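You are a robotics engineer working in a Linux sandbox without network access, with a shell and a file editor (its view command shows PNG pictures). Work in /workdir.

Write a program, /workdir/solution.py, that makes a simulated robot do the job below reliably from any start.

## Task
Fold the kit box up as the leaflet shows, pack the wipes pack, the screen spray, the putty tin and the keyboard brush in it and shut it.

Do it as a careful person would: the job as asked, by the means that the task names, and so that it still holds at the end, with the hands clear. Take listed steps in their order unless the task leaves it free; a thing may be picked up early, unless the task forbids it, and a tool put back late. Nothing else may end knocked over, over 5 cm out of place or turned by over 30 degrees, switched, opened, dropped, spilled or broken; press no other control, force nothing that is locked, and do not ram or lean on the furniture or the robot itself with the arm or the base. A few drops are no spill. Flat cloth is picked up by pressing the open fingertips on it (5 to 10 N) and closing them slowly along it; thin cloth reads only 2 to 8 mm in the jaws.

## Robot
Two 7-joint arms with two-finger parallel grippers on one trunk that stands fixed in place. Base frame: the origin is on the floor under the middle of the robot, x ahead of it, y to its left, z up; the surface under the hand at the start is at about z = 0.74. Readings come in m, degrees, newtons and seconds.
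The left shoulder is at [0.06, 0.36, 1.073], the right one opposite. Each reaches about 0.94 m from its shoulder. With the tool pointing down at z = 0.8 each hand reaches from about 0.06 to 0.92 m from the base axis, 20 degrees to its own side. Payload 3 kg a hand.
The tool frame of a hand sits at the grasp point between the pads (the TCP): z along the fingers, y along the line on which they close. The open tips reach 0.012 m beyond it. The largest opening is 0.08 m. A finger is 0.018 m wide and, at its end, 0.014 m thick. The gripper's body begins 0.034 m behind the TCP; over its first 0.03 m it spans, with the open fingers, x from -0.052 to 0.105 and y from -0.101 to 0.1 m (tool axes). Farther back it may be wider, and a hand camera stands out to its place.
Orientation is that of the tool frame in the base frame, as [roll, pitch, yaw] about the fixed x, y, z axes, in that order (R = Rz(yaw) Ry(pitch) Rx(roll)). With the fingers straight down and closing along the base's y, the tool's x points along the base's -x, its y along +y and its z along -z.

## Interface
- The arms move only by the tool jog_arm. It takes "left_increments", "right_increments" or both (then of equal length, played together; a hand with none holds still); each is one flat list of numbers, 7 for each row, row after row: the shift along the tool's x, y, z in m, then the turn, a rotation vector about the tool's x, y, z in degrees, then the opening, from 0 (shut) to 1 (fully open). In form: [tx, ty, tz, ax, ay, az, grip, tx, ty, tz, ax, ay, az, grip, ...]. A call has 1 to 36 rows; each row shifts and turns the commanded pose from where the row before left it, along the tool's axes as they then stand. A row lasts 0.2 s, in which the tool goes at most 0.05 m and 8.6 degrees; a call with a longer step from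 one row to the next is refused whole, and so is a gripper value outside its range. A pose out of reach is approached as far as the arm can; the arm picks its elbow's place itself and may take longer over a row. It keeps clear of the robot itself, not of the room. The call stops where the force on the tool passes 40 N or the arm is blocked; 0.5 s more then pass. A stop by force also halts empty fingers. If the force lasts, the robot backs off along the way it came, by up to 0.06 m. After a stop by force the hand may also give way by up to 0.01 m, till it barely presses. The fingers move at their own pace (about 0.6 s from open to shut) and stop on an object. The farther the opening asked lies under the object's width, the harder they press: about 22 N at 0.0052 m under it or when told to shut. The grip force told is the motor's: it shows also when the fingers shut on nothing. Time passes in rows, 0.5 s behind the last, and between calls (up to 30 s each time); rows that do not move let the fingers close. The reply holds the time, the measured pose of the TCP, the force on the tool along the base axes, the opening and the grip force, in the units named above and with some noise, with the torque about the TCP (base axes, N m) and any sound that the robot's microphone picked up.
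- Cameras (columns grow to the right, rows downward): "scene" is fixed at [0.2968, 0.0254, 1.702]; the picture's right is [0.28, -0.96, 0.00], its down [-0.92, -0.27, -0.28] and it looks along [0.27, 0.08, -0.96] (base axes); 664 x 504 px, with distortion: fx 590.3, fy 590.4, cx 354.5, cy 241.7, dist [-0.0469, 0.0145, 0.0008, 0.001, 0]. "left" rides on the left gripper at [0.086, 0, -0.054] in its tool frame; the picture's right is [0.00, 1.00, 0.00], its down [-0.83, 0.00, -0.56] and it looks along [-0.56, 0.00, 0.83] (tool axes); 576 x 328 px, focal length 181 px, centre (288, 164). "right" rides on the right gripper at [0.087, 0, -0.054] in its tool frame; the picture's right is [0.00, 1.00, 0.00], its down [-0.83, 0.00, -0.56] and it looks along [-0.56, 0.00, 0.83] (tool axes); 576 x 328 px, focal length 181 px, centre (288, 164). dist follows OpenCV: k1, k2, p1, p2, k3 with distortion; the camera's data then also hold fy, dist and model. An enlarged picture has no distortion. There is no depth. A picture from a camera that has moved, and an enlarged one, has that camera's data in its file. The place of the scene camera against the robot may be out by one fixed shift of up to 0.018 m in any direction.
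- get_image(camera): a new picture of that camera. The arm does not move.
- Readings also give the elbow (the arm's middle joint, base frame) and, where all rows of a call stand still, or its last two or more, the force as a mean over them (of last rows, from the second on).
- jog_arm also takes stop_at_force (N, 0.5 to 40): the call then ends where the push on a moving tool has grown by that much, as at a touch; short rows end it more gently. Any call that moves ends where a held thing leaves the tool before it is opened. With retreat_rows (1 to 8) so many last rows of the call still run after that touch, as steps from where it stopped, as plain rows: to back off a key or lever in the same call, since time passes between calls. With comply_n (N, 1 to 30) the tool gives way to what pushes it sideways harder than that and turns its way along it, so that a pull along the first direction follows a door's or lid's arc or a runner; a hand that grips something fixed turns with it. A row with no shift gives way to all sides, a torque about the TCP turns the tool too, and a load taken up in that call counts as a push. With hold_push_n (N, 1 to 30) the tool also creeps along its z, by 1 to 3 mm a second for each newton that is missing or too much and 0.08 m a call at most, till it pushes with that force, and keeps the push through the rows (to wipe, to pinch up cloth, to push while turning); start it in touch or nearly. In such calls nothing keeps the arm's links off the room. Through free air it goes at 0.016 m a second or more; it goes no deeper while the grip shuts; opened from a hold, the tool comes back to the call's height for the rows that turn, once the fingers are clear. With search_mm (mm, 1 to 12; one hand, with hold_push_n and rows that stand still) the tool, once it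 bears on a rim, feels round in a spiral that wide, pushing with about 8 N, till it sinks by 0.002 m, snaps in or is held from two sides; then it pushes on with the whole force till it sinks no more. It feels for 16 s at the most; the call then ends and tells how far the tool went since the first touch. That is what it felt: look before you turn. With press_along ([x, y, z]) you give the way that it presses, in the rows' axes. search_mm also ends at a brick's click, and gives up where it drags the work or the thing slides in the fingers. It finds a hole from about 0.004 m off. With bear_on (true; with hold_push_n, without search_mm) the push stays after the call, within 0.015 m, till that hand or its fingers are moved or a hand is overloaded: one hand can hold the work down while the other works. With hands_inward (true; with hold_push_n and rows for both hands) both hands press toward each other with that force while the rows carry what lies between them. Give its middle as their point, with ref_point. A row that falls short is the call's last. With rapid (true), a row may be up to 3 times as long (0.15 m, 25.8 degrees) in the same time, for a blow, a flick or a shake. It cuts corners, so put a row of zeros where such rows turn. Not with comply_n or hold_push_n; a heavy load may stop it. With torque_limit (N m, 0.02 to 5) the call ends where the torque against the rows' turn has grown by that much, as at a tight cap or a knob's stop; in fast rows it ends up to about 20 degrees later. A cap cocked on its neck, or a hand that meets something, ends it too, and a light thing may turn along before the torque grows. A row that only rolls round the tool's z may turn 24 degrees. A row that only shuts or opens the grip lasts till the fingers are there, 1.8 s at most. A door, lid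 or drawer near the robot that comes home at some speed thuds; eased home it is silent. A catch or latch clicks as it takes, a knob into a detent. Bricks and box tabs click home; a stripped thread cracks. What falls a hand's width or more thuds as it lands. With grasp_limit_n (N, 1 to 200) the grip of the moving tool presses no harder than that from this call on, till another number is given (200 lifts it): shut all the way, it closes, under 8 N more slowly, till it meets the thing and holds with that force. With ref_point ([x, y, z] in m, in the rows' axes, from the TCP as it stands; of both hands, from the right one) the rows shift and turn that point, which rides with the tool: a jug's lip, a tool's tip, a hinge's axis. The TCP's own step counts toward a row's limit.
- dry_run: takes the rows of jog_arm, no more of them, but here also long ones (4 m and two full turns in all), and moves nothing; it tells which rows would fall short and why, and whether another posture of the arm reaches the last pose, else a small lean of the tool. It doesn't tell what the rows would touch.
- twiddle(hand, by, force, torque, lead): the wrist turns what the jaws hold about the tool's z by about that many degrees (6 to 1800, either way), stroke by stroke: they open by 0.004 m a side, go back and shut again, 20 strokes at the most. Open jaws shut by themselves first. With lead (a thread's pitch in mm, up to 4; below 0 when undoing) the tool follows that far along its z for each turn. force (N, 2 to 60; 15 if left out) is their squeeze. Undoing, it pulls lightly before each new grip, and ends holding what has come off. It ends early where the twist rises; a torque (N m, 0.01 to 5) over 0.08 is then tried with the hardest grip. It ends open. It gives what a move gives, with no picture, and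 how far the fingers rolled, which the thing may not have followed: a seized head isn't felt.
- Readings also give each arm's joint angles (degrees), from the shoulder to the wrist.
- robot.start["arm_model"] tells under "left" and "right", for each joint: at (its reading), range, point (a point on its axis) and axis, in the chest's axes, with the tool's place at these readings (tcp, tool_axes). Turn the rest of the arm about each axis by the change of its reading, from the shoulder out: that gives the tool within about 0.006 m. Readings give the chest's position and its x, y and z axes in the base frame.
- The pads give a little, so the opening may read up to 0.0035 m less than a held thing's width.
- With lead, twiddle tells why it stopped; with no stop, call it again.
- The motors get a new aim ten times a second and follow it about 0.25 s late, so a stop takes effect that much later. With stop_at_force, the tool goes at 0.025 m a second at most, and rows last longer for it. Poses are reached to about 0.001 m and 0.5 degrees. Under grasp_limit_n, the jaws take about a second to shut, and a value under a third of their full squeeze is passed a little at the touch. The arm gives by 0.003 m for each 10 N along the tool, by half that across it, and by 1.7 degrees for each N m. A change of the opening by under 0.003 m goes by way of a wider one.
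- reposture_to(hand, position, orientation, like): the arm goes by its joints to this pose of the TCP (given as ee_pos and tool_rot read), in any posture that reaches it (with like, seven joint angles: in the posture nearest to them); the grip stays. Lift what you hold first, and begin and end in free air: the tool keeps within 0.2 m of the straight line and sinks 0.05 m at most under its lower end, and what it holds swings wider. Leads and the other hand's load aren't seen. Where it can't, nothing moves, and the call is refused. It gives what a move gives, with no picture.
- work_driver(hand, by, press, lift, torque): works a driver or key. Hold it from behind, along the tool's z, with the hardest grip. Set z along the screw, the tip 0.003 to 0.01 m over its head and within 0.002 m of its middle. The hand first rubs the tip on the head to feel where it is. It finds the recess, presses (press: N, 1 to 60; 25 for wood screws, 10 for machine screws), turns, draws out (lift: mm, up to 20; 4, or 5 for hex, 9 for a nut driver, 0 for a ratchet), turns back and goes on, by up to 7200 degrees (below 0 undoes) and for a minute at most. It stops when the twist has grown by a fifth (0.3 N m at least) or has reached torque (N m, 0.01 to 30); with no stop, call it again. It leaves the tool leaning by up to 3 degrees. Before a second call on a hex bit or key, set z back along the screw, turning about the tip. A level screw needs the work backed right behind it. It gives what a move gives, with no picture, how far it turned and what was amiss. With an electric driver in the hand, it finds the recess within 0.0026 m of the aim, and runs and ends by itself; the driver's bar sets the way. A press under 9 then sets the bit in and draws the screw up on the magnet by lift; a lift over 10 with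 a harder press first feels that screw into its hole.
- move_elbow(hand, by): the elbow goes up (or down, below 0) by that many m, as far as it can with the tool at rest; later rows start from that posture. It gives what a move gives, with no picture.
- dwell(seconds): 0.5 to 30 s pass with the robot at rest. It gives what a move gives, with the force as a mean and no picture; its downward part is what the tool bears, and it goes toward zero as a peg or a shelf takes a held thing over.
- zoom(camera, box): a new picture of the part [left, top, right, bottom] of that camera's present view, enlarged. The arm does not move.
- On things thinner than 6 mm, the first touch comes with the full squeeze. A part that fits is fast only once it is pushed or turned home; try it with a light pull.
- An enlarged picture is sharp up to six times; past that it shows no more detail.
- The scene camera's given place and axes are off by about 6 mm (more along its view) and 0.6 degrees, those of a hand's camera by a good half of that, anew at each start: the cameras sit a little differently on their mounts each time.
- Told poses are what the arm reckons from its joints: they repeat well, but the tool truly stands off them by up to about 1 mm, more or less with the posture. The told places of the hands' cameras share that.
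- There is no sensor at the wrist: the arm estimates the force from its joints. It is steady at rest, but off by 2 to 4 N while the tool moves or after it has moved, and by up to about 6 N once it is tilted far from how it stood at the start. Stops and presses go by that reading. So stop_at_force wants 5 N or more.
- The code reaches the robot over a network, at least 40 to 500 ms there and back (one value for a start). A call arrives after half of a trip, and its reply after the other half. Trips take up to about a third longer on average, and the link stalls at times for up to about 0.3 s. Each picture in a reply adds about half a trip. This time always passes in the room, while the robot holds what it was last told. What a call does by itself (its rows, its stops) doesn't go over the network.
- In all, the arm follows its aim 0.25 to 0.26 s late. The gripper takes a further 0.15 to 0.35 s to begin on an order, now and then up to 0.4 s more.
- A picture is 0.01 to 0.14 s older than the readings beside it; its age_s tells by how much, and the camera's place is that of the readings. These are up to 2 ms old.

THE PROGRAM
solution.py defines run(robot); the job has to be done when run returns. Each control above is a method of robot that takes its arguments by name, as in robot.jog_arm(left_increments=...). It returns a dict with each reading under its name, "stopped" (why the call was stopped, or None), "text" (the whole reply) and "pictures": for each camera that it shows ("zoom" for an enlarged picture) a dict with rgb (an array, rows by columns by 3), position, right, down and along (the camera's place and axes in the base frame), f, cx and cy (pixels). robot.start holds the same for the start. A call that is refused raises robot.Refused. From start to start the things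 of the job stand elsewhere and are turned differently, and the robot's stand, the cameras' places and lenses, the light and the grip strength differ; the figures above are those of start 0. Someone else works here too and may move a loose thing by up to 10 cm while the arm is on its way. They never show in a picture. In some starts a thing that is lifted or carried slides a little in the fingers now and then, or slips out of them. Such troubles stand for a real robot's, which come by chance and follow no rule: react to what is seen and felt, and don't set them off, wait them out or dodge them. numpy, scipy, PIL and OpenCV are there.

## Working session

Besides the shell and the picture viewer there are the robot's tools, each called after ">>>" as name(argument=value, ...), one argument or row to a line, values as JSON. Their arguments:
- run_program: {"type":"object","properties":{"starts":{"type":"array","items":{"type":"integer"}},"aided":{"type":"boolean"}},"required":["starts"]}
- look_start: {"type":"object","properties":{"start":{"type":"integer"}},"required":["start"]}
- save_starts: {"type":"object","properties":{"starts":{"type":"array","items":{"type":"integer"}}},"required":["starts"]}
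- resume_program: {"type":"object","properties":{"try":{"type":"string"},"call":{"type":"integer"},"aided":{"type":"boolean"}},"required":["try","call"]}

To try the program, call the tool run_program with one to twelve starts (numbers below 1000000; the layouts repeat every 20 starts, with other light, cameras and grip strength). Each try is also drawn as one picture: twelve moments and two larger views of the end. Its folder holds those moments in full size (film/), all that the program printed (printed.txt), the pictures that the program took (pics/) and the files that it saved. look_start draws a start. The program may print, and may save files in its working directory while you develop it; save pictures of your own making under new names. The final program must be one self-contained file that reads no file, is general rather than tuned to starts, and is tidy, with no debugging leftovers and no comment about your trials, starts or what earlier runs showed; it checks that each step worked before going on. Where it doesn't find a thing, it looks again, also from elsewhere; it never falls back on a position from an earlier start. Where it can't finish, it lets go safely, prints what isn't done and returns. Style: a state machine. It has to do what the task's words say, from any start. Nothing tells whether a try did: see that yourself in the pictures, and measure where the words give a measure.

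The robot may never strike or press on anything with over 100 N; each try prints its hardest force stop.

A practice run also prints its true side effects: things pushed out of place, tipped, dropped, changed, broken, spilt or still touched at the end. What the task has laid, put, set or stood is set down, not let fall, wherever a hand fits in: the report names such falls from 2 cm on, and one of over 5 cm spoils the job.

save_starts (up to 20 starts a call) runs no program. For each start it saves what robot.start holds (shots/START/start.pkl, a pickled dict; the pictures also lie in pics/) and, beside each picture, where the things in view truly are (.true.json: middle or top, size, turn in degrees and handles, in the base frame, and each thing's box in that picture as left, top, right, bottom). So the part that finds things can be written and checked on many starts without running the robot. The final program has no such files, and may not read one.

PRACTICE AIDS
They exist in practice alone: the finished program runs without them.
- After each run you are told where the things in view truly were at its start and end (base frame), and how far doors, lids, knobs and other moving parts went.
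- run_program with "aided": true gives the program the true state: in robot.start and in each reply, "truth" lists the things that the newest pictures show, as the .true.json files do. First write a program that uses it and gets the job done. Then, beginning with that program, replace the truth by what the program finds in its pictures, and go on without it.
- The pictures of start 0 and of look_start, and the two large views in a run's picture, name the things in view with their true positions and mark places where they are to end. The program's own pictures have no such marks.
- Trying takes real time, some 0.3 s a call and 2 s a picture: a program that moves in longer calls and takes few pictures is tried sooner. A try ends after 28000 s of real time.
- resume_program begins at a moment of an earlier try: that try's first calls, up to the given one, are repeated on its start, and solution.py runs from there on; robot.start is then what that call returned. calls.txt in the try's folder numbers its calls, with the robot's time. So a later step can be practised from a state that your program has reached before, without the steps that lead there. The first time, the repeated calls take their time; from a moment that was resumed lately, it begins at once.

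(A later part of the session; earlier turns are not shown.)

```bash
cd /workdir && cat src/e_job.py
```

```text
# --------------------------------------------------------------------------------------- job

ALONG = upright(180)
TOWARD_FRONT, TOWARD_LID = upright(-90), upright(90)
TOE = vec(-FINGER_WIDTH / 2, 0, 12)
WALLS = [f'{side} wall' for side in SIDES.values()]


def lean(direction, angle):
    """Tilts an upright tool so that its wrist goes in a level direction."""
    return rot(np.cross(Z, direction), angle)


def inner_toe(s):
    """The fingertips' edge that faces the box when an ALONG hand stands on its side s."""
    return vec(s * FINGER_WIDTH / 2, 0, 12)


def edge_of(crease, length, fold):
    """Where (outward, height) the outer corner of a panel's free edge is at this fold."""
    c, s = cs(fold)
    return crease + length * c + CARD / 2 * s, CARD / 2 + length * s - CARD / 2 * c


class Job:
    """The state machine: each state does one step, checks it and names the next state."""

    def __init__(self, robot):
        self.robot = robot
        self.arms = Arms(robot)
        self.cameras = {'scene': Camera(10, 0.6), 'left': Camera(2.5, 0.3), 'right': Camera(2.5, 0.3)}
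        self.box = None
        self.front_hand = self.lid_hand = None

    def run(self, state='survey'):
        failures = {}
        while state != 'done':
            try:
                state = getattr(self, state)()
            except Trouble as trouble:
                print(f"{state.replace('_', ' ')}: {trouble}")
                failures[state] = failures.get(state, 0) + 1
                self.let_go()
                if failures[state] > 3:
                    print(f"not done: {state.replace('_', ' ')} and the steps after it")
                    return

    # ------------------------------------------------------------------------------ helpers

    def at(self, point, R, opening=None, using=TIP):
        """The pose that puts a point of the tool on a point of the box frame."""
        box = self.box
        return Pose(box.world(point - R @ using), box.axes @ R @ np.diag([1.0, box.hand, 1.0]), opening)

    def by(self, hand, x, y, z, opening=None):
        return self.arms.shifted(hand, self.box.axes @ vec(x, y, z), opening)

    def raised(self, hand, height, opening=None):
        """The hand's pose with its tips straight above, at this height at least."""
        return self.arms.shifted(hand, max(0.0, TABLE + height + 12 - self.arms.aim[hand].p[2]) * Z, opening)

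    def expect(self, **folds):
        self.box = self.box.changed({name.replace('_', ' '): angle for name, angle in folds.items()})

    def view(self, camera):
        picture = self.arms.call('get_image', camera=camera)['pictures'][camera]
        return View(picture, self.cameras[camera], self.arms.parts())

    def look(self, scans=None, hands=HANDS):
        """Measures where the box is and the folds named in scans, each among its angles."""
        views, scans = [self.view(hand) for hand in hands], scans or {}
        spreads = {'x': 10, 'y': 10, 'yaw': 3}
        spreads.update({name: 4 for name, angle in self.box.folds.items() if angle and name in LOOSE})
        spreads.update(dict.fromkeys(scans, 6))

        def refine(box):
            box = box.changed({name: box.folds[name] for name in scans})
            if scans:
                place = fit_box(views, box, spreads, (12, 5)).box
                box = box.changed({name: place.value(name) for name in spreads if name not in scans})
                for name, angles in scans.items():
                    box = box.changed({name: scan_fold(views, box, name, angles)})
            return fit_box(views, box, spreads, (5, 2.5) if scans else (12, 5, 2.5))

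        fit = refine(self.box)
        if fit.share < 0.7:
            fit = max(fit, refine(climb(views, self.box)), key=lambda f: f.count)
        if fit.share < 0.45 or fit.count < 40:
            raise Trouble('the box is not where it was')
        moved = max(np.linalg.norm(fit.box.world(p) - self.box.world(p)) for p in (-90 * Y, 250 * Y))
        self.box = fit.box
        return moved

    def approach(self, paths, scans=None):
        """Brings the hands to the ends of paths(), again if the box is then seen elsewhere."""
        self.arms.spread()
        self.arms.move(paths())
        self.arms.spread()
        for _ in range(3):
            if self.look(scans) < 12:
                return
            self.arms.move({hand: path[-1:] for hand, path in paths().items()})
        raise Trouble('the box keeps moving')

    def hold(self, hand, point, R, force, opening=None, using=TIP):
        """Sets the fingertips on a point of the card and keeps it pressed down."""
        self.arms.move({hand: [self.at(point + 14 * Z, R, opening, using), self.at(point + 2 * Z, R, None, using)]},
                       step=25, rest=1)
        if not self.arms.press(hand, force):
            raise Trouble('the holding hand found no card under it')

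    def feel_table(self, hand, pose):
        """The height at which the toe of pose(height) rests lightly on the table."""
        self.arms.move({hand: [pose(14), pose(2.5)]}, step=25, rest=1)
        if not self.arms.press(hand, 4, travel=3):
            return 0.0
        return float(np.clip(self.arms.pose(hand).p[2] - pose(0).p[2] - 0.4, -3, 3))

    def let_go(self):
        """Lifts both hands clear of everything."""
        arms = self.arms
        for _ in range(2):
            try:
                arms.move({hand: [self.raised(hand, 190)] for hand in HANDS}, step=15)
                return
            except Trouble as trouble:
                print(f'letting go: {trouble}')

    def watching(self, front=TOWARD_FRONT, lid=TOWARD_LID, x=0):
        """Poses from which both hand cameras see the whole box."""
        return {self.front_hand: [self.at((x, -70, 180), front, FULL_OPENING)],
                self.lid_hand: [self.at((x, 210, 180), lid, FULL_OPENING)]}

    def side_hands(self):
        """The hand for each side wall, chosen so that the arms do not cross."""
        hands = (self.lid_hand, self.front_hand)
        return dict(zip((1, -1), hands if self.box.yaw * self.box.hand > 3 else hands[::-1]))

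    def stagger(self, hand):
        return 1 if hand == self.lid_hand else -1

    # ------------------------------------------------------------------------------- states

    def survey(self):
        """Finds the blank and, from two views with each hand, the errors of the cameras' mounts."""
        arms = self.arms
        scene = self.view('scene')
        fit = fit_box([scene], search_box(scene, None), {'x': 20, 'y': 20, 'yaw': 4})
        if fit.count < 60:
            arms.move({hand: [Pose(vec(420, side * 450, TABLE + 260), ALONG)] for hand, side in zip(HANDS, (1, -1))})
            raise Trouble('the blank is not in view')
        self.box = fit.box
        self.lid_hand, self.front_hand = HANDS[::self.box.hand]
        goals = {hand: path[0] for hand, path in self.watching().items()}
        gaps = {hand: np.linalg.norm(goals[hand].p - arms.aim[other].p) for hand, other in zip(HANDS, HANDS[::-1])}
        for hand in sorted(HANDS, key=gaps.get, reverse=True):
            arms.swing(hand, goals[hand])
        views = [self.view(hand) for hand in HANDS]
        arms.move(self.watching(ALONG, ALONG))
        views += [self.view(hand) for hand in HANDS]
        spreads = {'x': 30, 'y': 30, 'yaw': 5}
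        box = fit_box(views, climb(views, self.box), spreads, (20, 12)).box
        fit = fit_box(views, box, spreads, (12, 6, 3, 2.5), [self.cameras[hand] for hand in HANDS])
        if fit.share < 0.65:
            raise Trouble('the views of the blank do not agree')
        self.box = fit.box
        return 'start_side_walls'

    def start_side_walls(self):
        """Breaks the two side creases, so that both walls stand off the table."""
        for _ in range(5):
            flatter = min(SIDES, key=lambda s: self.box.folds[f'{SIDES[s]} wall'])
            if self.box.folds[f'{SIDES[flatter]} wall'] > 12:
                return 'fold_side_walls'
            self.lever_side_wall(flatter)
        raise Trouble('a side wall still lies flat')

    def lever_side_wall(self, s):
        """One hand pins the wall on side s while the other lifts the blank by the opposite edge."""
        arms, pinning, lifting = self.arms, self.side_hands()[s], self.side_hands()[-s]
        pin, pin_R = vec(s * 98, 24 * self.stagger(pinning), CARD), lean(s * X, 20 if s > 0 else 8) @ ALONG
        y = 24 * self.stagger(lifting)
        self.approach(lambda: self.abreast({pinning: self.at(pin + 55 * Z, pin_R, FULL_OPENING, inner_toe(-s)),
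                                            lifting: self.at((-s * 130, y, 55), ALONG, 60, inner_toe(-s))}))
        edge, height = edge_of(SIDE_X, SIDE_LEN, self.box.folds[f'{SIDES[-s]} wall'])
        contact = inner_toe(-s) - min(height, 25) * Z

        def beside(z):
            return self.at((-s * (edge + 6), y, height + z), ALONG, None, contact)

        floor = self.feel_table(lifting, beside) if height < 12 else 2.0
        arms.move({lifting: [beside(floor)]})
        self.hold(pinning, pin, pin_R, 22, using=inner_toe(-s))
        if not arms.press(lifting, 7, 14, self.box.axes @ (s * X), give=0.45):
            raise Trouble('the lifting hand found no edge')
        crease = vec(s * SIDE_X, y, floor)
        spoke = self.box.local(arms.aim[lifting].p) + ALONG @ contact - crease

        def lifted(angle, slack=0.0):
            point = crease + rot(s * Y, angle) @ (spoke + slack * unit(spoke))
            return self.at(point, lean(X, angle / 5 if s < 0 else 0) @ ALONG, None, contact)

        arms.move({lifting: [lifted(a) for a in (1.5, *range(4, 49, 3))]}, step=12, rest=3)
        arms.move({lifting: [lifted(a) for a in (40, 34, 28, 22, 17)] + [lifted(15, 15)]}, step=12)
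        arms.move({pinning: [self.by(pinning, 0, 0, 6), self.by(pinning, s * 2, 0, 18)]}, step=3)
        arms.move({pinning: [self.raised(pinning, 60)]})
        self.box = self.box.changed({f'{SIDES[s]} wall': 18.0})
        self.look(dict.fromkeys(WALLS, range(0, 60, 3)))

    def abreast(self, poses):
        """Paths to these poses on which the hands first part along x and then pass each other."""
        paths = {}
        for hand, pose in poses.items():
            now, goal = self.box.local(self.arms.aim[hand].p), self.box.local(pose.p)
            paths[hand] = [pose._replace(p=self.box.world((max(goal[0], min(now[0], -100)), now[1], goal[2]))), pose]
        return paths

    def fold_side_walls(self):
        """Squeezes both side walls well past upright, so that they spring back to nearly upright."""
        hands = self.side_hands()

        def toe(s, x, z, tilt=0.0):
            return self.at((s * x, 12 * self.stagger(hands[s]), z), lean(s * X, tilt) @ ALONG, 70, inner_toe(s))

        def pushing(s, fold, squeeze):
            tilt = max(0, fold - 30) * (0.3 if s > 0 else 0.18)
            if fold > 80:
                c, sine = cs(fold)
                return toe(s, SIDE_X + (1.5 + 30.5 * c) / sine - squeeze, 32, tilt)
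            x, z = edge_of(SIDE_X, SIDE_LEN, fold)
            low = float(np.clip(z - min(13, edge_of(SIDE_X, SIDE_LEN, start[s])[1] - 3), 3, 32))
            return toe(s, x - (z - low) * math.tan(math.radians(tilt)) - squeeze, low, tilt)

        def both(steps):
            return {hands[s]: [pushing(s, max(fold, start[s]), squeeze) for fold, squeeze in steps] for s in SIDES}

        self.approach(lambda: self.abreast({hands[s]: toe(s, 132, 55) for s in SIDES}))
        start = {s: min(self.box.folds[f'{side} wall'], 70) for s, side in SIDES.items()}
        self.arms.move(both([(0, -7)]), step=20)
        self.arms.move(both([(fold, 4) for fold in (0, 22, 30, 40, 50, 60, 70, 80)]
                            + [(95, 3), (110, 3), (125, 3), (135, 2)]), step=5)
        self.arms.call('dwell', seconds=10)
        self.arms.move(both([(120, -3), (100, -3), (80, -4), (70, -12)]), step=10)
        self.arms.move({hands[s]: [toe(s, 110, 90)] for s in SIDES})
        self.expect(far_wall=80, near_wall=80)
        self.look(dict.fromkeys(WALLS, range(0, 100, 4)))
        if min(self.box.folds[wall] for wall in WALLS) < 68:
            raise Trouble('a side wall does not stand')
        return 'fold_front_ears'

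    def sweep_ear(self, hand, s, end, R, top):
        """Sweeps an ear at the front (end -1) or back (end 1) of side wall s inward, up to top."""
        root = SIDE_X + 30 * cs(self.box.folds[f'{SIDES[s]} wall'])[0]

        def behind(fold, gap=0.0, z=25.0):
            c, sine = cs(fold)
            off = 17 * abs(c) + FINGER_WIDTH / 2 * abs(sine) + CARD / 2 + gap
            return self.at((s * (root - 36 * sine + off * c), end * (EAR_Y + 36 * c + off * sine), z), R, 0)

        first = self.box.folds[f"{SIDES[s]} {'back' if end > 0 else 'front'} ear"] - 10
        rest = 0.55 * top - 5
        self.arms.move({hand: [behind(first, 12, 85), behind(first, 12)]})
        self.arms.move({hand: [behind(a) for a in np.linspace(first + 10, top, 9)]}, step=15, rest=3)
        self.arms.move({hand: [behind(a) for a in np.linspace(top, rest - 20, 5)[1:]] + [behind(rest - 25, 10, 85)]},
                       step=22)
        return rest

    def hold_base(self, goal):
        """The lid hand takes hold of the base while the front hand goes to goal()."""
        front, lid = self.front_hand, self.lid_hand

        def paths():
            poses = {front: goal(), lid: self.at((42, 100, 85), ALONG, FULL_OPENING)}
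            apart = {}
            for hand, y in ((front, -150), (lid, 140)):
                x = self.box.local(self.arms.aim[hand].p)[0]
                apart[hand] = [self.at((x, y, 130), ALONG), poses[hand]]
            return apart

        self.approach(paths)
        self.hold(lid, vec(42, 100, CARD), ALONG, 20)

    def fold_front_ears(self):
        R = lean(-Y, 15) @ TOWARD_FRONT
        self.hold_base(lambda: self.at((60, -150, 110), R, 0))
        for s, side in SIDES.items():
            self.box = self.box.changed({f'{side} front ear': self.sweep_ear(self.front_hand, s, -1, R, 115)})
        self.arms.move({self.front_hand: [self.at((0, -150, 110), TOWARD_FRONT)]})
        ears = [f'{side} front ear' for side in SIDES.values()]
        self.look(dict.fromkeys(ears, range(0, 95, 5)))
        if min(self.box.folds[ear] for ear in ears) < 40:
            raise Trouble('a front ear still sticks out')
        return 'start_front_wall'

    def start_front_wall(self):
        """Lifts the front flaps by their edge until their crease is broken."""
        hand = self.front_hand

        def toe(angle, squeeze, z=0.0):
            c, s = cs(angle)
            radius = ROLL_LEN - squeeze
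            return self.at((0, FRONT_Y - radius * c, z + radius * s), lean(-Y, min(angle, 30) / 3) @ TOWARD_FRONT, 0, TOE)

        floor = self.feel_table(hand, lambda z: toe(0, -8, z))
        self.arms.move({hand: [toe(0, -6, floor), toe(0, 5.5, floor)]}, step=2.5, rest=1)
        self.arms.move({hand: [toe(a, 5.5, floor) for a in (4, 8, 14, 20, 30, 40, 50)]}, step=12, rest=2)
        self.arms.move({hand: [toe(a, 5.5, floor) for a in (40, 30, 25)] + [toe(22, -12, floor)]}, step=12)
        self.arms.move({hand: [self.at((0, -190, 110), TOWARD_FRONT)]})
        self.expect(front=18)
        self.look({'front': range(0, 45, 3)})
        if self.box.folds['front'] < 7:
            raise Trouble('the front wall still lies flat')
        return 'roll_front_wall'

    def roll_front_wall(self):
        """Raises the front wall, rolls its inner half over the ears and pinches the two together."""
        hand, arms, opening = self.front_hand, self.arms, 30

        def toe(y, z):
            return self.at((-40, y, z), ALONG, opening, vec(0, opening / 2 + FINGER_THICKNESS, 12))

        def on_inner(front, total, distance):
            (c, s), (C, S) = cs(front), cs(total)
            return FRONT_Y - FRONT_LEN * c - distance * C - 1.5 * S, 1.5 + FRONT_LEN * s + distance * S - 1.5 * C

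        def at_edge(front, total):
            y, z = on_inner(front, total, 55)
            return toe(y - 1.8, z - 13.3)

        def on_face(front, total):
            y, z = on_inner(front, total, 41)
            return toe(y + 2 * cs(total)[1], z + 1.5 * cs(total)[0])

        def astride(y, z, width):
            return self.at((-40, y + width / 2, z), ALONG, width)

        arms.move({hand: [toe(-205, 70)]})
        arms.spread(hand)
        arms.move({hand: [toe(-198, 18)]}, step=25)
        arms.move({hand: [at_edge(*a) for a in ((14, 21), (20, 35), (24, 50), (26, 65), (26, 80), (26, 95), (26, 108))]},
                  step=10)
        arms.move({hand: [on_face(*a) for a in ((45, 118), (60, 130), (72, 146), (80, 162))]}, step=10)
        arms.move({hand: [on_face(86, 172), on_face(92, 180)]}, step=5)
        return 'done'


LOOSE = WALLS + ['front'] + [f'{side} front ear' for side in SIDES.values()]


def run(robot):
    Job(robot).run()
```

```bash
cd /workdir && cat dev/rec.py && cat tmp/cl.py && cat tmp/lk.py && cat tmp/q.sh && cat tmp/mont.py
```

```text
# ======================================================================= practice-only recorder
import pickle, os
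np.set_printoptions(precision=1, suppress=True, linewidth=200)
TN = {'kit box front wall': 'front', 'kit box wall top': 'rim', 'kit box inner wall': 'inner', 'kit box back wall': 'back', 'kit box lid': 'lid', 'kit box lid flap': 'flap'}
def short(n): return ''.join(w[0] for w in n.split()) if ' ' in n else n[:2]
def seg_gap(a, b):
    t = np.linspace(0, 1, 12)[:, None]; A = a[0] + t * (a[1] - a[0]); B = b[0] + t * (b[1] - b[0])
    return np.linalg.norm(A[:, None] - B[None], axis=2).min() - a[2] - b[2]
PN = 'upper fore strut j6 wrist flange bar cam block fA fB'.split()
def gap_of(parts):
    n = len(parts) // 2
    return min((seg_gap(parts[i], parts[n + j]), PN[i], PN[j]) for i in range(n) for j in range(n))
class Rec:
    def __init__(s, robot):
        s.r = robot; s.start = robot.start; s.Refused = robot.Refused; s.truth = []; s.n = 0; s.job = None; s.calls = []; s.gap = (999,); s.verbose = False; s.fmax = 0
    def __getattr__(s, name):
        def f(**kw):
            r = getattr(s.r, name)(**kw); s.n += 1
            if r.get('truth'): s.truth = r['truth']
            s.calls.append((name, kw, {k: v for k, v in r.items() if k != 'pictures'}))
            if 'left_ee_pos' in r and s.job:
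                s.job.arms.reading = r; s.gap = min(s.gap, gap_of(s.job.arms.parts()))
                s.fmax = max(s.fmax, *[np.linalg.norm(r[h + '_ft_force']) for h in HANDS])
            ex = [l[:170] for l in r['text'].split('\n') if any(k in l for k in ('heard', 'out of reach', 'stopped in', 'left the'))]
            if ex: print('   !', s.n, ex)
            if s.verbose and name == 'jog_arm': s.job.log('     .')
            return r
        return f
class DevJob(Job):
    def __init__(s, robot):
        rec = Rec(robot); super().__init__(rec); rec.job = s; s.looks = []; s.snaps = {}
    def true_state(s):
        out = {}
        for t in s.robot.truth:
            n = t['name']
            if n == 'kit box': out['pose'] = (np.array(t['centre']) * 1000, t['yaw'], t['tilt'])
            elif 'now' in t:
                if n in TN: out[TN[n]] = t['now']
                else:
                    w = n.split()[2:]; far = (w[0] == 'right') == (s.box.hand > 0)
                    out[('far ' if far else 'near ') + ' '.join(w[1:]).replace('side', 'wall').replace('lid wing', 'wing')] = t['now']
        return out
    def log(s, tag):
        a = s.arms; out = f"{tag} #{s.robot.n} t={a.reading['t']:.0f}"
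        if s.box is None: return print(out)
        for h, k in ((s.front_hand, 'F'), (s.lid_hand, 'D')):
            out += f" {k}{np.round(s.box.local(a.pose(h).p))}{np.round(np.array(a.reading[h + '_ft_force']) @ s.box.axes)}w{a.opening(h):.0f}"
        out = out.replace('. ', ' ').replace('.]', ']').replace('  ', ' ').replace('  ', ' ').replace('[ ', '[')
        T = s.true_state(); p = T.pop('pose', None)
        print(out, ' '.join(f'{short(n)}={v:.0f}' for n, v in sorted(T.items()) if abs(v) > 0.6), f'box{s.box.local(p[0])} tilt{p[2]}' if p else '')
    def view(s, camera):
        v = super().view(camera); s.seen = getattr(s, 'seen', []) + [(camera, {k: w for k, w in vars(v).items() if k in ('told', 'focal', 'centre', 'dist')}, np.uint8(np.clip(v.raw, 0, 255)), v.free > 0.5, s.true_state() if s.box else None)]
        return v
    def look(s, *a, **k):
        before = s.box; s.seen = []
        try: return super().look(*a, **k)
        finally:
            T = {}
            for x in s.seen: T.update(x[4])
            p = T.pop('pose', None)
            s.looks.append(dict(n=s.robot.n, before=vars(before), after=vars(s.box), args=(a, k), seen=s.seen, cams={n: vars(c).copy() for n, c in s.cameras.items()}))
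            print(f"  look #{s.robot.n} sh{LAST[0].share:.2f}/{LAST[0].count}", f"err{-s.box.local(p[0])[:2]} {wrap(s.box.yaw - p[1], 180):.1f}" if p else '',
                  ' '.join(f"{short(n)}={v:.0f}" + (f"/{T[n]:.0f}" if n in T else '') for n, v in s.box.folds.items() if abs(v) > 0.6 or abs(T.get(n, 0)) > 2))
    def run(s, state='survey', stop=None, tries=1):
        fails = 0
        while state not in ('done', stop):
            s.snaps[state] = dict(n=s.robot.n, box=s.box, cameras=s.cameras, aim=dict(s.arms.aim), extra={k: v for k, v in vars(s).items() if k in KEEP})
            s.robot.gap = (999,); s.robot.fmax = 0; now = state
            try: state = getattr(s, state)()
            except Trouble as t:
                print('TROUBLE', state, t); s.log('   at'); fails += 1
                if fails >= tries: break
                s.let_go()
            finally:
                g = s.robot.gap; sw = [round(s.arms.chains[h].elbow_circle(s.arms.chains[h].forward(s.arms.angles(h))[1])[0]) for h in HANDS]
                print(f"== {now} #{s.robot.n} t={s.arms.reading['t']:.0f} gap {g[0]:.0f}{g[1:]} fmax {s.robot.fmax:.0f} sw{sw}")
        s.snaps[state] = s.snaps.get(state) or dict(n=s.robot.n, box=s.box, cameras=s.cameras, aim=dict(s.arms.aim), extra={k: v for k, v in vars(s).items() if k in KEEP})
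    def save(s):
        snaps = {k: dict(n=v['n'], box=v['box'] and vars(v['box']), cameras={n: vars(c) for n, c in v['cameras'].items()}, aim={h: tuple(p) for h, p in v['aim'].items()}, extra=v['extra']) for k, v in s.snaps.items()}
        pickle.dump(dict(snaps=snaps, calls=s.robot.calls, looks=s.looks, start={k: v for k, v in s.robot.start.items() if k != 'pictures'}), open('rec.pkl', 'wb'))
    def restore(s, folder, state):
        v = pickle.load(open(f'/workdir/runs/{folder}/rec.pkl', 'rb'))['snaps'][state]; b = v['box']
        s.box = Box(b['x'], b['y'], b['yaw'], b['hand'], b['folds']); s.robot.n = v['n']
        for n, c in v['cameras'].items(): vars(s.cameras[n]).update(c)
        s.arms.aim = {h: Pose(*p) for h, p in v['aim'].items()}; vars(s).update(v['extra'])
KEEP = ('front_hand', 'lid_hand', 'table', 'spots', 'packed', 'holding')
LAST = [None]; _fit = fit_box
def fit_box(*a, **k):
    LAST[0] = _fit(*a, **k); return LAST[0]
def practice(robot, resume=None, state='survey', stop=None, tries=1, verbose=False, cls=None):
    if resume and 'arm_model' not in robot.start:
        robot.start['arm_model'] = pickle.load(open(f'/workdir/runs/{resume}/rec.pkl', 'rb'))['start']['arm_model']
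    job = (cls or DevJob)(robot); job.robot.verbose = verbose
    if resume: job.restore(resume, state)
    try: job.run(state, stop, tries)
    finally: job.save()
    return job
"""cl.py RUN a b : calls in the box frame"""
exec(open('/workdir/tmp/lk.py').read().split("if __name__")[0])
exec(open('/workdir/dev/rec.py').read().split('def seg_gap')[0])
R = load(sys.argv[1]); a, b = (int(sys.argv[2]), int(sys.argv[3])) if len(sys.argv) > 3 else (0, 9999)
box = [mkbox(v['box']) for v in R['snaps'].values() if v['box']][0]
first = min(v['n'] for v in R['snaps'].values()); hands = HANDS[::-box.hand]; last = None
for i, (n, kw, rep) in enumerate(R['calls'], first + 1):
    for L in R['looks']:
        if L['n'] == i: box = mkbox(L['after'])
    if 'left_ee_pos' in rep and a <= i <= b and n not in ('get_image',):
        T = {}
        for t in rep.get('truth') or []:
            if t['name'] == 'kit box': T['box'] = box.local(np.array(t['centre']) * 1000).round(); T['tilt'] = t['tilt']
            elif 'now' in t and abs(t['now']) > 0.6:
                w = t['name'].split()[2:]
                if w[0] in ('left', 'right'): w[0] = 'far' if (w[0] == 'right') == (box.hand > 0) else 'near'
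                T[''.join(x[0] for x in w) if t['name'] not in TN else TN[t['name']][:3]] = round(t['now'])
        o = f'{i} {n[:3]}{max(len(kw.get(h + "_increments", [])) for h in HANDS) // 7}'
        for h, k in zip(hands, 'FD'):
            o += f" {k}{box.local(np.array(rep[h + '_ee_pos']) * 1000)}{(np.array(rep[h + '_ft_force']) @ box.axes).round()}w{rep[h + '_width'] * 1000:.0f}"
        t = ' '.join(f'{k}={v}' for k, v in sorted(T.items()))
        print(' '.join((o + ' ' + (t if t != last else '')).replace('. ', ' ').replace('.]', ']').split()).replace('[ ', '[')); last = t
"""lk.py RUN look_index [redo]: draws the stored looks"""
import pickle, sys, time, glob
exec(''.join(open(f).read() for f in sorted(glob.glob('/workdir/src/*.py'))))
np.set_printoptions(precision=1, suppress=True, linewidth=200)
def draw(view, box, k=2, matches=True, crop=True):
    im = cv2.resize(np.clip(view.rgb[..., ::-1] * (0.6 + 0.4 * view.free[..., None]), 0, 255).astype('u1'), None, fx=k, fy=k, interpolation=cv2.INTER_CUBIC)
    for c in box.solids():
        uv = (view.project(c) + 0.5) * k - 0.5
        cv2.polylines(im, [cv2.convexHull(np.int32(np.clip(uv, -4000, 4000) * 8))], True, (255, 255, 0), 1, cv2.LINE_AA, 3)
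    return im
def mkbox(b): return Box(b['x'], b['y'], b['yaw'], b['hand'], b['folds'])
def views_of(L):
    out = []
    for name, geo, raw, free, T in L['seen']:
        cam = Camera(1, 1); vars(cam).update(L['cams'][name])
        v = View.__new__(View); vars(v).update(geo); v.camera = cam; v.raw = raw.astype(np.float32); v.shape = raw.shape[:2]; v.free = free.astype(np.float32); v.balance(); v.name = name; out.append(v)
    return out
def truth_of(L):
    T = {}
    for x in L['seen']: T.update(x[4] or {})
    return T
def load(run): return pickle.load(open(f'/workdir/runs/{run}/rec.pkl', 'rb'))
if __name__ == '__main__':
    R = load(sys.argv[1]); L = [l for l in R['looks'] if l['n'] == int(sys.argv[2])][0]
    k = float(sys.argv[3]) if len(sys.argv) > 3 else 1.7
    cv2.imwrite('/workdir/tmp/a.png', np.vstack([draw(v, mkbox(L['after']), k) for v in views_of(L)]))
#!/bin/bash
n=$(ls /workdir/runs | tail -1 | cut -c1-3)
for d in /workdir/runs/${n}_*; do echo $d; cut -c1-${2:-230} $d/printed.txt | tail -${1:-60}; done; date
import sys
from PIL import Image, ImageDraw
def mont(files, out, cols=3, scale=1.0):
    ims=[Image.open(f).convert('RGB') for f in files]
    w=int(max(i.width for i in ims)*scale); h=int(max(i.height for i in ims)*scale)
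    rows=(len(ims)+cols-1)//cols
    W=Image.new('RGB',(cols*(w+2),rows*(h+2)))
    for k,(im,f) in enumerate(zip(ims,files)):
        im=im.resize((int(im.width*scale),int(im.height*scale)),Image.LANCZOS)
        ImageDraw.Draw(im).text((3,3),f.split('/')[-1][:-4],fill=(0,255,255))
        W.paste(im,((k%cols)*(w+2),(k//cols)*(h+2)))
    W.save(out)
if __name__=='__main__':
    mont(sys.argv[4:], sys.argv[1], int(sys.argv[2]), float(sys.argv[3]))
```

```bash
cd /workdir && cat dev/mock.py && cat dev/mockjob.py && ls runs | tail -20 && ls runs/061_start1
```

```text
"""Kinematic mock: python3 dev/mock.py [starts] [-v]"""
import glob, sys, json
exec(''.join(open(f).read() for f in sorted(glob.glob('/workdir/src/*.py'))) + open('/workdir/dev/rec.py').read().split('class Rec')[0])
sys.path.insert(0, '/workdir/tmp'); from lay import LAY
POSES = pickle.load(open('/workdir/tmp/truth.pkl', 'rb'))['poses']
TABLES = pickle.load(open('/workdir/tmp/tables.pkl', 'rb')) if os.path.exists('/workdir/tmp/tables.pkl') else {}
def jac(ch, q):
    tool, pts, ax = ch.forward(q)
    return tool, np.array([np.r_[np.cross(a, tool.p - p) / 1000, a] for p, a in zip(pts, ax)]).T
def ik(ch, q, pose):
    for _ in range(6):
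        tool, J = jac(ch, q); e = np.r_[(pose.p - tool.p) / 1000, np.radians(to_rotvec(pose.R @ tool.R.T))]
        if np.abs(e).max() < 2e-4: break
        q = q + np.degrees(J.T @ np.linalg.solve(J @ J.T + 1e-5 * np.eye(6), e))
    return q
class Mock:
    class Refused(Exception): pass
    def __init__(s, i):
        s.start = pickle.load(open(f'/workdir/shots/{i}/start.pkl', 'rb')); s.ch = {h: Chain(h, s.start) for h in HANDS}
        s.q = {h: np.array(s.start[h + '_joint angles']) for h in HANDS}; s.p = {h: s.ch[h].forward(s.q[h])[0] for h in HANDS}; s.w = dict.fromkeys(HANDS, 80.); s.reset(); s.n = 0
    def reset(s): s.worst = {}
    def note(s, k, v, *info):
        if k not in s.worst or v < s.worst[k][0]: s.worst[k] = (v, s.n, *info)
    def watch(s):
        parts = []
        for h in HANDS:
            q = s.q[h]; lo, hi = s.ch[h].limits; m = np.minimum(q - lo, hi - q); m[3] = min(m[3], q[3] - 25); k = int(m.argmin()); s.note('lim', m[k], f'{h[0]}{k + 1}')
            s.note('q2', abs(q[1]), h[0]); s.note('q6', abs(q[5]), h[0])
            P = s.ch[h].parts(q, s.p[h], s.w[h]); parts += P
            s.note('low', min(min(a[2], b[2]) - r for a, b, r in P[:8]) - TABLE, h[0])
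            s.note('trunk', min(min(a[0], b[0]) - r for a, b, r in P[3:]), h[0])
        s.note('gap', *gap_of(parts))
    def reply(s):
        r = dict(stopped=None, text='', t=0)
        for h in HANDS:
            r.update({h + '_ee_pos': s.p[h].p / 1000, h + '_tool_rot': Rotation.from_matrix(s.p[h].R).as_euler('xyz', degrees=True), h + '_ft_force': [0, 0, 0], h + '_width': s.w[h] / 1000, h + '_joint angles': list(s.q[h])})
        return r
    def jog_arm(s, **k):
        s.n += 1; inc = {h: np.array(k[h + '_increments']).reshape(-1, 7) for h in HANDS if h + '_increments' in k}
        for i in range(len(next(iter(inc.values())))):
            for h, rows in inc.items():
                r = rows[i]; p = s.p[h]; assert np.linalg.norm(r[:3]) <= 0.0501 and np.linalg.norm(r[3:6]) <= 8.61, r
                s.p[h] = Pose(p.p + p.R @ r[:3] * 1000, p.R @ from_rotvec(r[3:6])); s.w[h] = r[6] * 80; s.q[h] = ik(s.ch[h], s.q[h], s.p[h])
            if any(np.abs(rows[i, :6]).max() > 0 for rows in inc.values()): s.watch()
        return s.reply()
    def dwell(s, **k): s.n += 1; return s.reply()
    def reposture_to(s, hand, position, orientation, like):
        s.n += 1; s.p[hand] = Pose(np.array(position) * 1000, Rotation.from_euler('xyz', orientation, degrees=True).as_matrix()); s.q[hand] = ik(s.ch[hand], np.array(like), s.p[hand]); s.watch(); return s.reply()
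    def move_elbow(s, hand, by):
        s.n += 1; ch = s.ch[hand]; q = s.q[hand]; z = lambda q: ch.forward(q)[1][3][2]; goal = z(q) + by * 1000
        for _ in range(120):
            n = np.linalg.svd(jac(ch, q)[1])[2][-1]; n = n * np.sign(z(q + 0.1 * n) - z(q)) * np.sign(goal - z(q))
            q2 = ik(ch, q + 2 * n, s.p[hand])
            if abs(z(q) - goal) < 4 or (np.minimum(q2 - ch.limits[0], ch.limits[1] - q2) < 1).any(): break
            q = q2
        s.q[hand] = q; return s.reply()
exec(open('/workdir/dev/mockjob.py').read())
def one(i):
    r = Mock(i); j = MockJob(r); j.i = i; state = 'survey'; out = f'{i:2d}'
    while state != 'done':
        r.reset(); now = state; n0 = r.n
        try: state = getattr(j, state)()
        except Trouble as t: out += f' {now} TROUBLE {t}'; break
        w = r.worst; bad = [f"{k}{w[k][0]:.0f}@{w[k][1] - n0}{''.join(x[:2] for x in w[k][2:])}" for k, lim in LIMITS.items() if k in w and (w[k][0] < lim or '-v' in sys.argv)]
        if bad: out += f" |{short(now.replace('_', ' '))}: " + ' '.join(bad)
    return out + getattr(j, 'notes', '')
LIMITS = dict(lim=6, q2=5, q6=5, gap=25, low=15, trunk=110)
if __name__ == '__main__':
    from multiprocessing import Pool
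    starts = [int(a) for a in sys.argv[1:] if a.isdigit()] or range(20)
    for o in Pool(8).map(one, starts): print(o)
class MockJob(Job):
    def __init__(s, r):
        super().__init__(r); s.arms.press = lambda h, *a, **k: s.arms.move({h: [s.arms.shifted(h, (a[2] * 8 if len(a) > 2 else -2 * Z))]}) or True
    def survey(s):
        x, y, yaw = POSES[s.i]; s.box = Box(x, y, wrap(yaw, 180), -1 if s.i == 12 else 1); arms = s.arms
        s.lid_hand, s.front_hand = HANDS[::s.box.hand]
        for h, p in s.watching().items(): arms.swing(h, p[0])
        s.robot.reset(); arms.move(s.watching(ALONG, ALONG, 0)); return 'start_side_walls'
    def look(s, *a, **k): return 0
051_start1
052_start1
053_start1
054_start1
055_start1
056_start1
057_start0
057_start12
057_start3
057_start5
058_start0
058_start12
059_start0
059_start10
059_start12
059_start6
060_start4
061_start0
061_start1
061_start12
calls.txt
film
film.png
pics
printed.txt
rec.pkl
solution.py
```

```bash
cd /workdir && cat dev/e33.py; echo -----; cat dev/e34.py; echo ----; cat dev/e19.py
```

```text
def run(robot):
    b = resumed(robot)
    b.zoom_at(b.P(0, 200, 0), 0.15); b.box()
    b.go(left=shift(b, 'left', (0, 0, 120)), right=shift(b, 'right', (0, 0, 120)))
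    posture(b, 'left', at(b, (0, 330, 200), TRV(1)), 50); posture(b, 'right', at(b, (0, 0, 200), TRV(-1)), 45)
    b.go(right=[at(b, (0, 150, 100), TRV(-1), w=60), at(b, (0, 150, 5), TRV(-1))], left=[at(b, (0, 320, 100), TRV(1), w=80)], settle=1)
    press(b, 'right', 32); b.box()
    for sg, top in ((1, 170), (-1, 100)):
        R = Ry(sg * 5) @ Rx(-22) @ TRV(1)
        def f(th, pre):
            x, z = edge(74.5, 38.2, th, 5, pre, 4)
            return at(b, (sg * x, 255, z), R, (0, sg * 40, 12), 80)
        b.go(left=[at(b, (sg * 125, 255, 60), R, (0, sg * 40, 12), 80), f(14, -10)], settle=1)
        b.go(left=[f(t, p) for t, p in ((14, 4), (18, 6), (22, 6), (30, 6), (45, 6), (60, 6), (75, 5), (90, 3), (100, 2), (110, 4), (130, 3), (150, 3), (170, 4)) if t <= top], step=0.008, settle=4)
        b.go(left=[f(t, p) for t, p in ((150, 0), (120, -2), (100, -4), (85, -6), (60, -6), (40, -6)) if top - 100 < t < top] + [at(b, (sg * 110, 255, 60), R, (0, sg * 40, 12), 80)], step=0.015, settle=1); b.log('rel'); b.box()
    R = Rx(-15) @ TRV(1)
    def f(th, pre):
        y, z = edge(291, 40, th, 15, pre)
        return at(b, (0, y, z), R, TOE, 40)
    b.go(left=[at(b, (0, 340, 60), R, TOE, 40), f(18, -5)], settle=1)
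    b.go(left=[f(18, 2), f(25, 3), f(35, 3), f(45, 3), f(60, 3), f(75, 3), f(90, 3), f(110, 3), f(130, 3), f(150, 2), f(170, 4)], step=0.008, settle=15)
    b.go(left=[f(150, 0), f(120, -2), f(100, -4), f(80, -6), at(b, (0, 310, 70), R, TOE, 40)], step=0.015, settle=1)
    b.go(right=[shift(b, 'right', (0, 0, 10)), shift(b, 'right', (0, 0, 90))], step=0.02, settle=1); b.log('free')
    b.zoom_at(b.P(0, 110, 20), 0.08); b.box()
    RH = Rx(33) @ TRV(-1); TL = Rx(-15) @ TRV(1)
    b.go(right=[at(b, (0, -60, 100), TRV(-1), w=80), at(b, (0, -86, 70), RH), at(b, (0, -86, 55), RH)], left=[at(b, (0, 290, 100), TL, w=0)], settle=1)
    press(b, 'right', 22); b.box()
    for sg in (-1, 1):
        def ear(ph, extra=0, z=25):
            c, s = cs(ph); off = 17 * abs(c) + 8.6 * abs(s) + 1.5 + extra
            return at(b, (sg * (78.8 - 36 * s + off * c), 80.7 + 36 * c + off * s, z), TL)
        b.go(left=[ear(70, 10, 90), ear(70, 10)])
        b.go(left=[ear(p) for p in (80, 100, 120, 135, 150, 162, 170)], step=0.015, settle=2)
        b.go(left=[ear(p) for p in (150, 120, 100, 80)] + [ear(75, 10, 90)], step=0.02)
    b.go(right=[shift(b, 'right', (0, 0, 10)), shift(b, 'right', (0, -10, 60)), at(b, (0, -330, 200), TRV(-1))], left=[shift(b, 'left', (0, 0, 10))] * 2 + [at(b, (0, 0, 110), DOWN, w=30)])
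    b.box()
    b.go(left=[at(b, (0, -81, 80), DOWN), at(b, (0, -81, 26), DOWN), (None, None, 0)], settle=3); b.log('pinch')
    p0, R0 = b.cmd['left']; c = b.P(0, 84, 1.5); ax = b.Rb @ np.array([-1., 0, 0])
    f = lambda a, e=0: (c + rot(ax, a) @ (p0 - c), rot(ax, a - e) @ R0)
    b.go(left=[f(t, -2) for t in range(10, 91, 10)], step=0.04, settle=15)
    b.go(left=[f(t) for t in range(80, -1, -10)], step=0.04, settle=1)
    b.go(left=[(None, None, 0.4)] * 3 + [shift(b, 'left', (0, 0, 80))], settle=1); b.log('free')
    b.zoom_at(b.P(0, 110, 40), 0.07); b.box()
    b.go(left=[at(b, (0, -40, 230), DOWN), at(b, (0, 320, 230), TRV(1), w=80)])
    b.go(right=[at(b, (0, -100, 100), RH, w=80), at(b, (0, -86, 70), RH), at(b, (0, -86, 55), RH)], settle=1)
    press(b, 'right', 28); b.zoom_at(b.P(0, 110, 80), 0.1); clog(b, 'stand'); b.box()
    def V(C, B, s, xb, lam, beta=21.7):
        c, sn = cs(C + B); u = np.array([0, c, sn]); y, z = pt(C, B, s, 1.5 - 80 * cs(beta)[1])
        return at(b, (xb, y, z), rot(u, beta) @ Rx(-lam) @ TRV(1), (-8.6, -40, 12), 80)
    b.go(left=[V(30, 0, 190, -118, 42), V(30, 0, 147, -118, 42)], settle=1); clog(b, 'under')
    b.go(left=[V(44, 1, 147, -118, 42), V(58, 2, 145, -118, 45), V(72, 4, 140, -118, 50), V(85, 6, 135, -118, 56), V(87, 6, 100, -118, 56)], step=0.03, settle=1); clog(b, '93'); swivels(b)
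    b.go(left=[V(88, 6, 100, -95, 56)], step=0.01, settle=1); clog(b, 'x95')
    b.go(left=[V(88, 8, 100, -75, 56)], step=0.01, settle=1); clog(b, 'x75')
    for B in (25, 40, 50, 60):
        b.go(left=[V(90, B, 100, -75, 62 - B)], step=0.01, settle=1); clog(b, f'B{B}')
    b.zoom_at(b.P(0, 20, 60), 0.12); robot.get_image(camera='right')
-----

def run(robot):
    b = resumed(robot)
    b.zoom_at(b.P(0, 40, 80), 0.1); b.box()
    def V(C, B, s, xb, lam, beta=21.7):
        c, sn = cs(C + B); u = np.array([0, c, sn]); y, z = pt(C, B, s, 1.5 - 80 * cs(beta)[1])
        return at(b, (xb, y, z), rot(u, beta) @ Rx(-lam) @ TRV(1), (-8.6, -40, 12), 80)
    b.go(left=[V(90, 15, 100, -118, 60), V(90, 30, 100, -118, 60)], step=0.02, settle=1); clog(b, 'B30')
    b.go(left=[V(90, 30, 100, -95, 60)], step=0.01, settle=1); clog(b, 'x95')
    b.go(left=[V(90, 30, 100, -70, 60)], step=0.01, settle=1); clog(b, 'x75')
    if b.now['kit box left lid wing']['now'] < 85: return
    for B in (45, 55, 65):
        b.go(left=[V(90, B, 100, -70, 90 - B)], step=0.01, settle=1, stop_at_force=12); clog(b, f'B{B}')
    def f(y, z, lam): return at(b, (0, y, z), Rx(-lam) @ TRV(1), TOE, 80)
    on = lambda C, B, s, lam: f(*pt(C, B, s), lam)
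    b.go(left=[V(90, 65, 100, -85, 25, 12), V(90, 65, 100, -85, 25, 0)], step=0.01, settle=1); clog(b, 'level')
    b.go(left=[V(90, B, 100, -85, 15, 0) for B in (70, 75, 80, 85)], step=0.005, settle=1); clog(b, '85')
    b.go(left=[V(90, 90, 100, -85, 15, 0)], step=0.005, settle=1); clog(b, '90')
    b.go(left=[shift(b, 'left', (0, 0, 10))], step=0.004, settle=1); clog(b, 'up10')
    b.go(left=[shift(b, 'left', (0, 30, 100))], step=0.02, settle=1); clog(b, 'up')
    b.go(right=[shift(b, 'right', (0, -3, 8)), shift(b, 'right', (0, -60, 80))], step=0.02)
    b.take(robot.dwell(seconds=30)); b.zoom_at(b.P(0, 0, 40), 0.12); clog(b, '30s')
----

def about(pose, b, pivot, Rb, frac=1.0, axis=None, a=0):
    """pose (world) turned about an axis through pivot (box frame)"""
    p, R = pose; c = b.P(*pivot); ax = b.Rb @ np.asarray(axis, float)
    return (c + rot(ax, a) @ (p - c), rot(ax, a * frac) @ R)
def run(robot):
    b = resumed(robot)
    b.zoom_at(b.P(0, 150, 0), 0.17); b.box()
    TL = Rx(-15) @ TRV(1)
    b.go(right=[at(b, (0, -81, 80), TRV(-1), w=80), at(b, (0, -81, 55), TRV(-1))], left=[at(b, (-120, 200, 150), TRV(1), w=0), at(b, (-120, 140, 100), TL)], settle=1)
    press(b, 'right', 20); b.box(); b.log('held')
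    for sg in (-1, 1):
        def ear(ph, extra=0, z=25):
            c, s = cs(ph); off = 17 * abs(c) + 8.6 * abs(s) + 1.5 + extra
            return at(b, (sg * (78.8 - 36 * s + off * c), 80.7 + 36 * c + off * s, z), TL)
        b.go(left=[ear(-10, 12, 90), ear(-10, 12)])
        b.go(left=[ear(p) for p in (0, 20, 40, 60, 80, 100, 120, 135, 145)], step=0.015, settle=1); b.log('e145')
        b.take(robot.dwell(seconds=2))
        b.go(left=[ear(p) for p in (120, 100, 80, 60)] + [ear(55, 10, 90)], step=0.02); b.log('rel')
    b.go(right=[at(b, (0, -81, 90), TRV(-1)), at(b, (0, -81, 90), DOWN, w=30), at(b, (0, -81, 26), DOWN), (None, None, 0)], settle=3); b.log('pinch')
    home = b.cmd['right']
    for sg in (-1, 1):
        b.go(left=[at(b, (sg * 60, 220, 70), TRV(1), w=60), at(b, (sg * 95, 220, 50), LEN(sg)), at(b, (sg * 95, 220, 5), LEN(sg))], settle=1)
        press(b, 'left', 28); b.log('pin')
        f = lambda a: about(home, b, (sg * 74.5, 0, 1.5), None, 0.75, (0, sg, 0), a)
        b.go(right=[f(a) for a in (10, 20, 30, 40, 50)], step=0.02, settle=1); b.log('roll'); joints(b)
        b.go(right=[f(a) for a in (40, 30, 22)], step=0.02, settle=1); b.log('back')
        b.go(left=[shift(b, 'left', (0, 0, 10)), shift(b, 'left', (sg * 5, 0, 60))], step=0.01)
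        b.go(right=[f(a) for a in (10, 0)], step=0.02, settle=1); b.log('down')
    b.go(left=[at(b, (0, 312, 70), TRV(1), w=70), at(b, (0, 312, 5), TRV(1))], settle=1)
    press(b, 'left', 28); b.log('pin')
    def f(a):
        p, R = home; c = b.P(0, 291, 1.5); B = b.P(0, 108, 1.5); ax = b.Rb @ np.array([-1., 0, 0])
        B2 = c + rot(ax, a) @ (B - c); t = max(a * 0.6, a - 14)
        return (B2 + rot(ax, t) @ (p - B), rot(ax, t) @ R)
    b.go(right=[f(a) for a in (10, 20, 30, 40, 48)], step=0.03, settle=1); b.log('pitch'); joints(b)
    b.go(right=[f(a) for a in (40, 30, 20)], step=0.03, settle=1); b.log('back')
    b.go(left=[shift(b, 'left', (0, 0, 10)), shift(b, 'left', (0, 5, 60))], step=0.01)
    b.go(right=[f(a) for a in (10, 0)], step=0.02, settle=1); b.log('down')
    b.go(right=[(None, None, 0.4)] * 3 + [shift(b, 'right', (0, 0, 70))], settle=1); b.log('free')
```

```bash
cd /workdir && cat runs/061_start1/printed.txt | cut -c1-250; python3 tmp/cl.py 061_start1 85 125 | cut -c1-220
```

```text
== survey #8 t=12 gap 69('bar', 'bar') fmax 2 sw[30, 31]
  look #13 sh0.94/296 err[-0.6 -0.2] -0.2 
  look #32 sh0.96/307 err[-0.4 -1.1] -0.4 nw=2/0
  look #35 sh0.97/306 err[-0.5 -1.3] -0.4 nw=2/0
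  look #52 sh0.93/300 err[-0.7 -2. ] -0.5 nw=2/1
  look #55 sh0.93/303 err[-0.7 -2. ] -0.5 fw=-1/0 nw=2/1
  look #73 sh0.90/298 err[-0.4 -1.8] -0.6 fw=13/14 nw=2/1
  look #76 sh0.84/263 err[-0.9 -1.2] -0.7 fw=13/14 nw=4/1
  look #92 sh0.87/269 err[-0.5 -1.2] -0.1 fw=18/20 nw=14/13
== start_side_walls #92 t=148 gap 49('wrist', 'cam') fmax 25 sw[45, 54]
  look #95 sh0.90/238 err[-0.2 -1.5] -0.2 fw=17/20 nw=14/13
  look #102 sh0.91/330 err[-0.5 -1.5] 0.1 fw=86/84 nw=76/71
== fold_side_walls #102 t=174 gap 36('block', 'cam') fmax 8 sw[46, 52]
  look #105 sh0.94/256 err[-1.3 -0.1] -0.0 fw=85/84 nw=71
  look #118 sh0.95/128 err[-1.6  0.5] 0.3 fw=95/101 ffe=60/15 nw=70 nfe=-3
TROUBLE fold_front_ears a front ear still sticks out
 at #118 t=205 F[51 -163 121][1 1 -0]w0 D[42 91 15][-1 3 21]w80 fbe=-1 ffe=15 fw=101 fw=1 fr=-2 in=1 nbe=1 ri=1 box[ 1.6 -0.5  2. ] tilt0
== fold_front_ears #118 t=205 gap 50('bar', 'block') fmax 27 sw[51, 55]
85 jog4 F[139 -23.8 12.1][2 -1 3]w60 D[-91.8 24 15.8][-2 1 24]w80 box=[2 1 1] fro=1 fs=14 tilt=0
86 jog4 F[136.6 -24.5 12.1][8 0 2]w60 D[-91.9 23.9 15.8][-2 2 25]w80
87 jog19 F[64.4 -23.9 153 ][2 -1 0]w60 D[-92.1 23.8 15.9][-3 3 24]w80 bac=14 box=[-18 1 54] fro=2 fs=33 nbe=1 nlw=4 ns=41 tilt=41
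88 jog12 F[138 -23.9 67.6][-0 0 0]w60 D[-91.9 23.7 15.8][-2 3 24]w80 bac=2 box=[-0 1 16] fro=2 fs=20 nbe=1 nlw=2 ns=11 tilt=11
89 jog7 F[138.3 -24.1 67.2][0 0 1]w60 D[-94.4 24.7 24.4][1 -2 -1]w80 box=[-1 1 1] fro=1 fs=20 nbe=1 nlw=1 ns=13 tilt=0
90 jog2 F[138.3 -24.1 67.1][1 1 1]w60 D[-94.5 24.9 71.8][0 0 -2]w80
93 jog4 F[141.2 -12.5 65.7][0 -0 -0]w70 D[-141.5 12.5 67.4][2 -0 2]w70 box=[1 1 1] fro=1 fs=20 nbe=1 ns=13 tilt=0
96 jog3 F[142.8 -12.3 13.7][1 0 -0]w70 D[-143.5 12.6 15.1][1 0 0]w70 box=[0 2 1] fro=1 fs=20 nbe=1 ns=13 tilt=0
97 jog25 F[66.7 -13.1 40.4][6 -0 6]w70 D[-62.9 11.8 40.7][-6 -1 -0]w70 box=[12 1 1] fbe=-6 ffe=-6 fs=140 nbe=1 ns=120 tilt=0
98 dwe0 F[65.6 -13.1 39.3][4 0 6]w70 D[-62.6 11.8 40.5][-6 -0 -0]w70 box=[12 1 1] fbe=-12 ffe=-12 fs=142 nbe=1 ns=121 tilt=0
99 jog8 F[117.1 -12.3 40.9][-1 -0 1]w70 D[-118.1 12.3 42.8][1 -1 -1]w70 box=[8 2 2] fbe=-1 ffe=-1 fs=84 nbe=1 ns=71 tilt=0
100 jog2 F[119.4 -12.5 100.8][1 -0 -0]w70 D[-119.3 12.2 102.3][0 -1 -2]w70
103 jog16 F[60.2 -153.1 121.4][1 0 0]w0 D[41.2 99.7 96.1][-1 0 0]w80 box=[1 1 2] fbe=-1 ffe=-1 flw=1 fs=84 nbe=1 tilt=0
106 jog5 F[61.5 -154.2 121.3][0 1 -0]w0 D[40.4 100.7 15.8][1 -0 2]w80 box=[1 0 2] fbe=-1 ffe=-1 flw=1 fs=84 nbe=1 tilt=0
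107 jog4 F[61.3 -154.2 121.4][0 1 0]w0 D[41.2 100.3 14.9][-3 1 13]w80 box=[1 -1 1] fbe=-1 ffe=-1 flw=1 fs=84 nbe=1 tilt=0
108 jog3 F[61.2 -154.2 121.5][-0 1 0]w0 D[41.4 100.2 14.9][-3 2 17]w80 box=[2 -1 1] fbe=-1 ffe=-1 flw=1 fs=84 nbe=1 tilt=0
109 jog2 F[61.1 -154.2 121.5][0 1 -0]w0 D[41.4 100.2 14.8][-4 3 22]w80
110 jog4 F[118.9 -112.9 36.1][-0 1 -0]w0 D[41.6 100 14.8][-3 -1 20]w80
111 jog13 F[47.2 -91.4 37.4][7 -17 6]w0 D[42.6 105.9 15.6][-7 15 22]w78 bac=2 box=[-12 21 4] fbe=-1 ffe=20 flw=1 fro=-7 fs=112 inn=2 nbe=1 rim=4 tilt=2
112 jog7 F[87.4 -130.4 96.2][-1 1 1]w0 D[43 101 15.2][-3 5 20]w80 box=[-15 19 2] fbe=-1 ffe=18 flw=1 fro=-2 fs=102 nbe=1 ns=71 rim=2 tilt=1
113 jog8 F[-125.7 -112.8 35.6][0 -0 1]w0 D[43.1 101 15.2][-3 4 20]w80 box=[-15 19 2] fbe=-1 flw=1 fro=-2 fs=102 inn=1 nbe=1 nfe=-2 rim=1 tilt=0
114 jog13 F[-48.2 -83.7 35.7][-0 0 0]w0 D[43.1 100.9 15.2][-2 4 20]w80 box=[-15 19 2] fbe=-1 ffe=17 fro=-2 fs=102 inn=1 nbe=1 nfe=-2 rim=1 tilt=0
115 jog7 F[-93.5 -130.6 95.4][0 1 0]w0 D[43.1 100.8 15.2][-2 4 20]w80 box=[-15 19 2] fbe=-1 flw=1 fro=-2 fs=101 inn=1 nbe=1 nfe=-2 rim=1 tilt=0
116 jog3 F[1.1 -150.2 120.7][1 0 -0]w0 D[43.2 100.8 15.2][-1 3 21]w80 box=[-15 19 2] fbe=-1 ffe=16 flw=1 fro=-2 fs=101 inn=1 nbe=1 rim=1 tilt=0
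```

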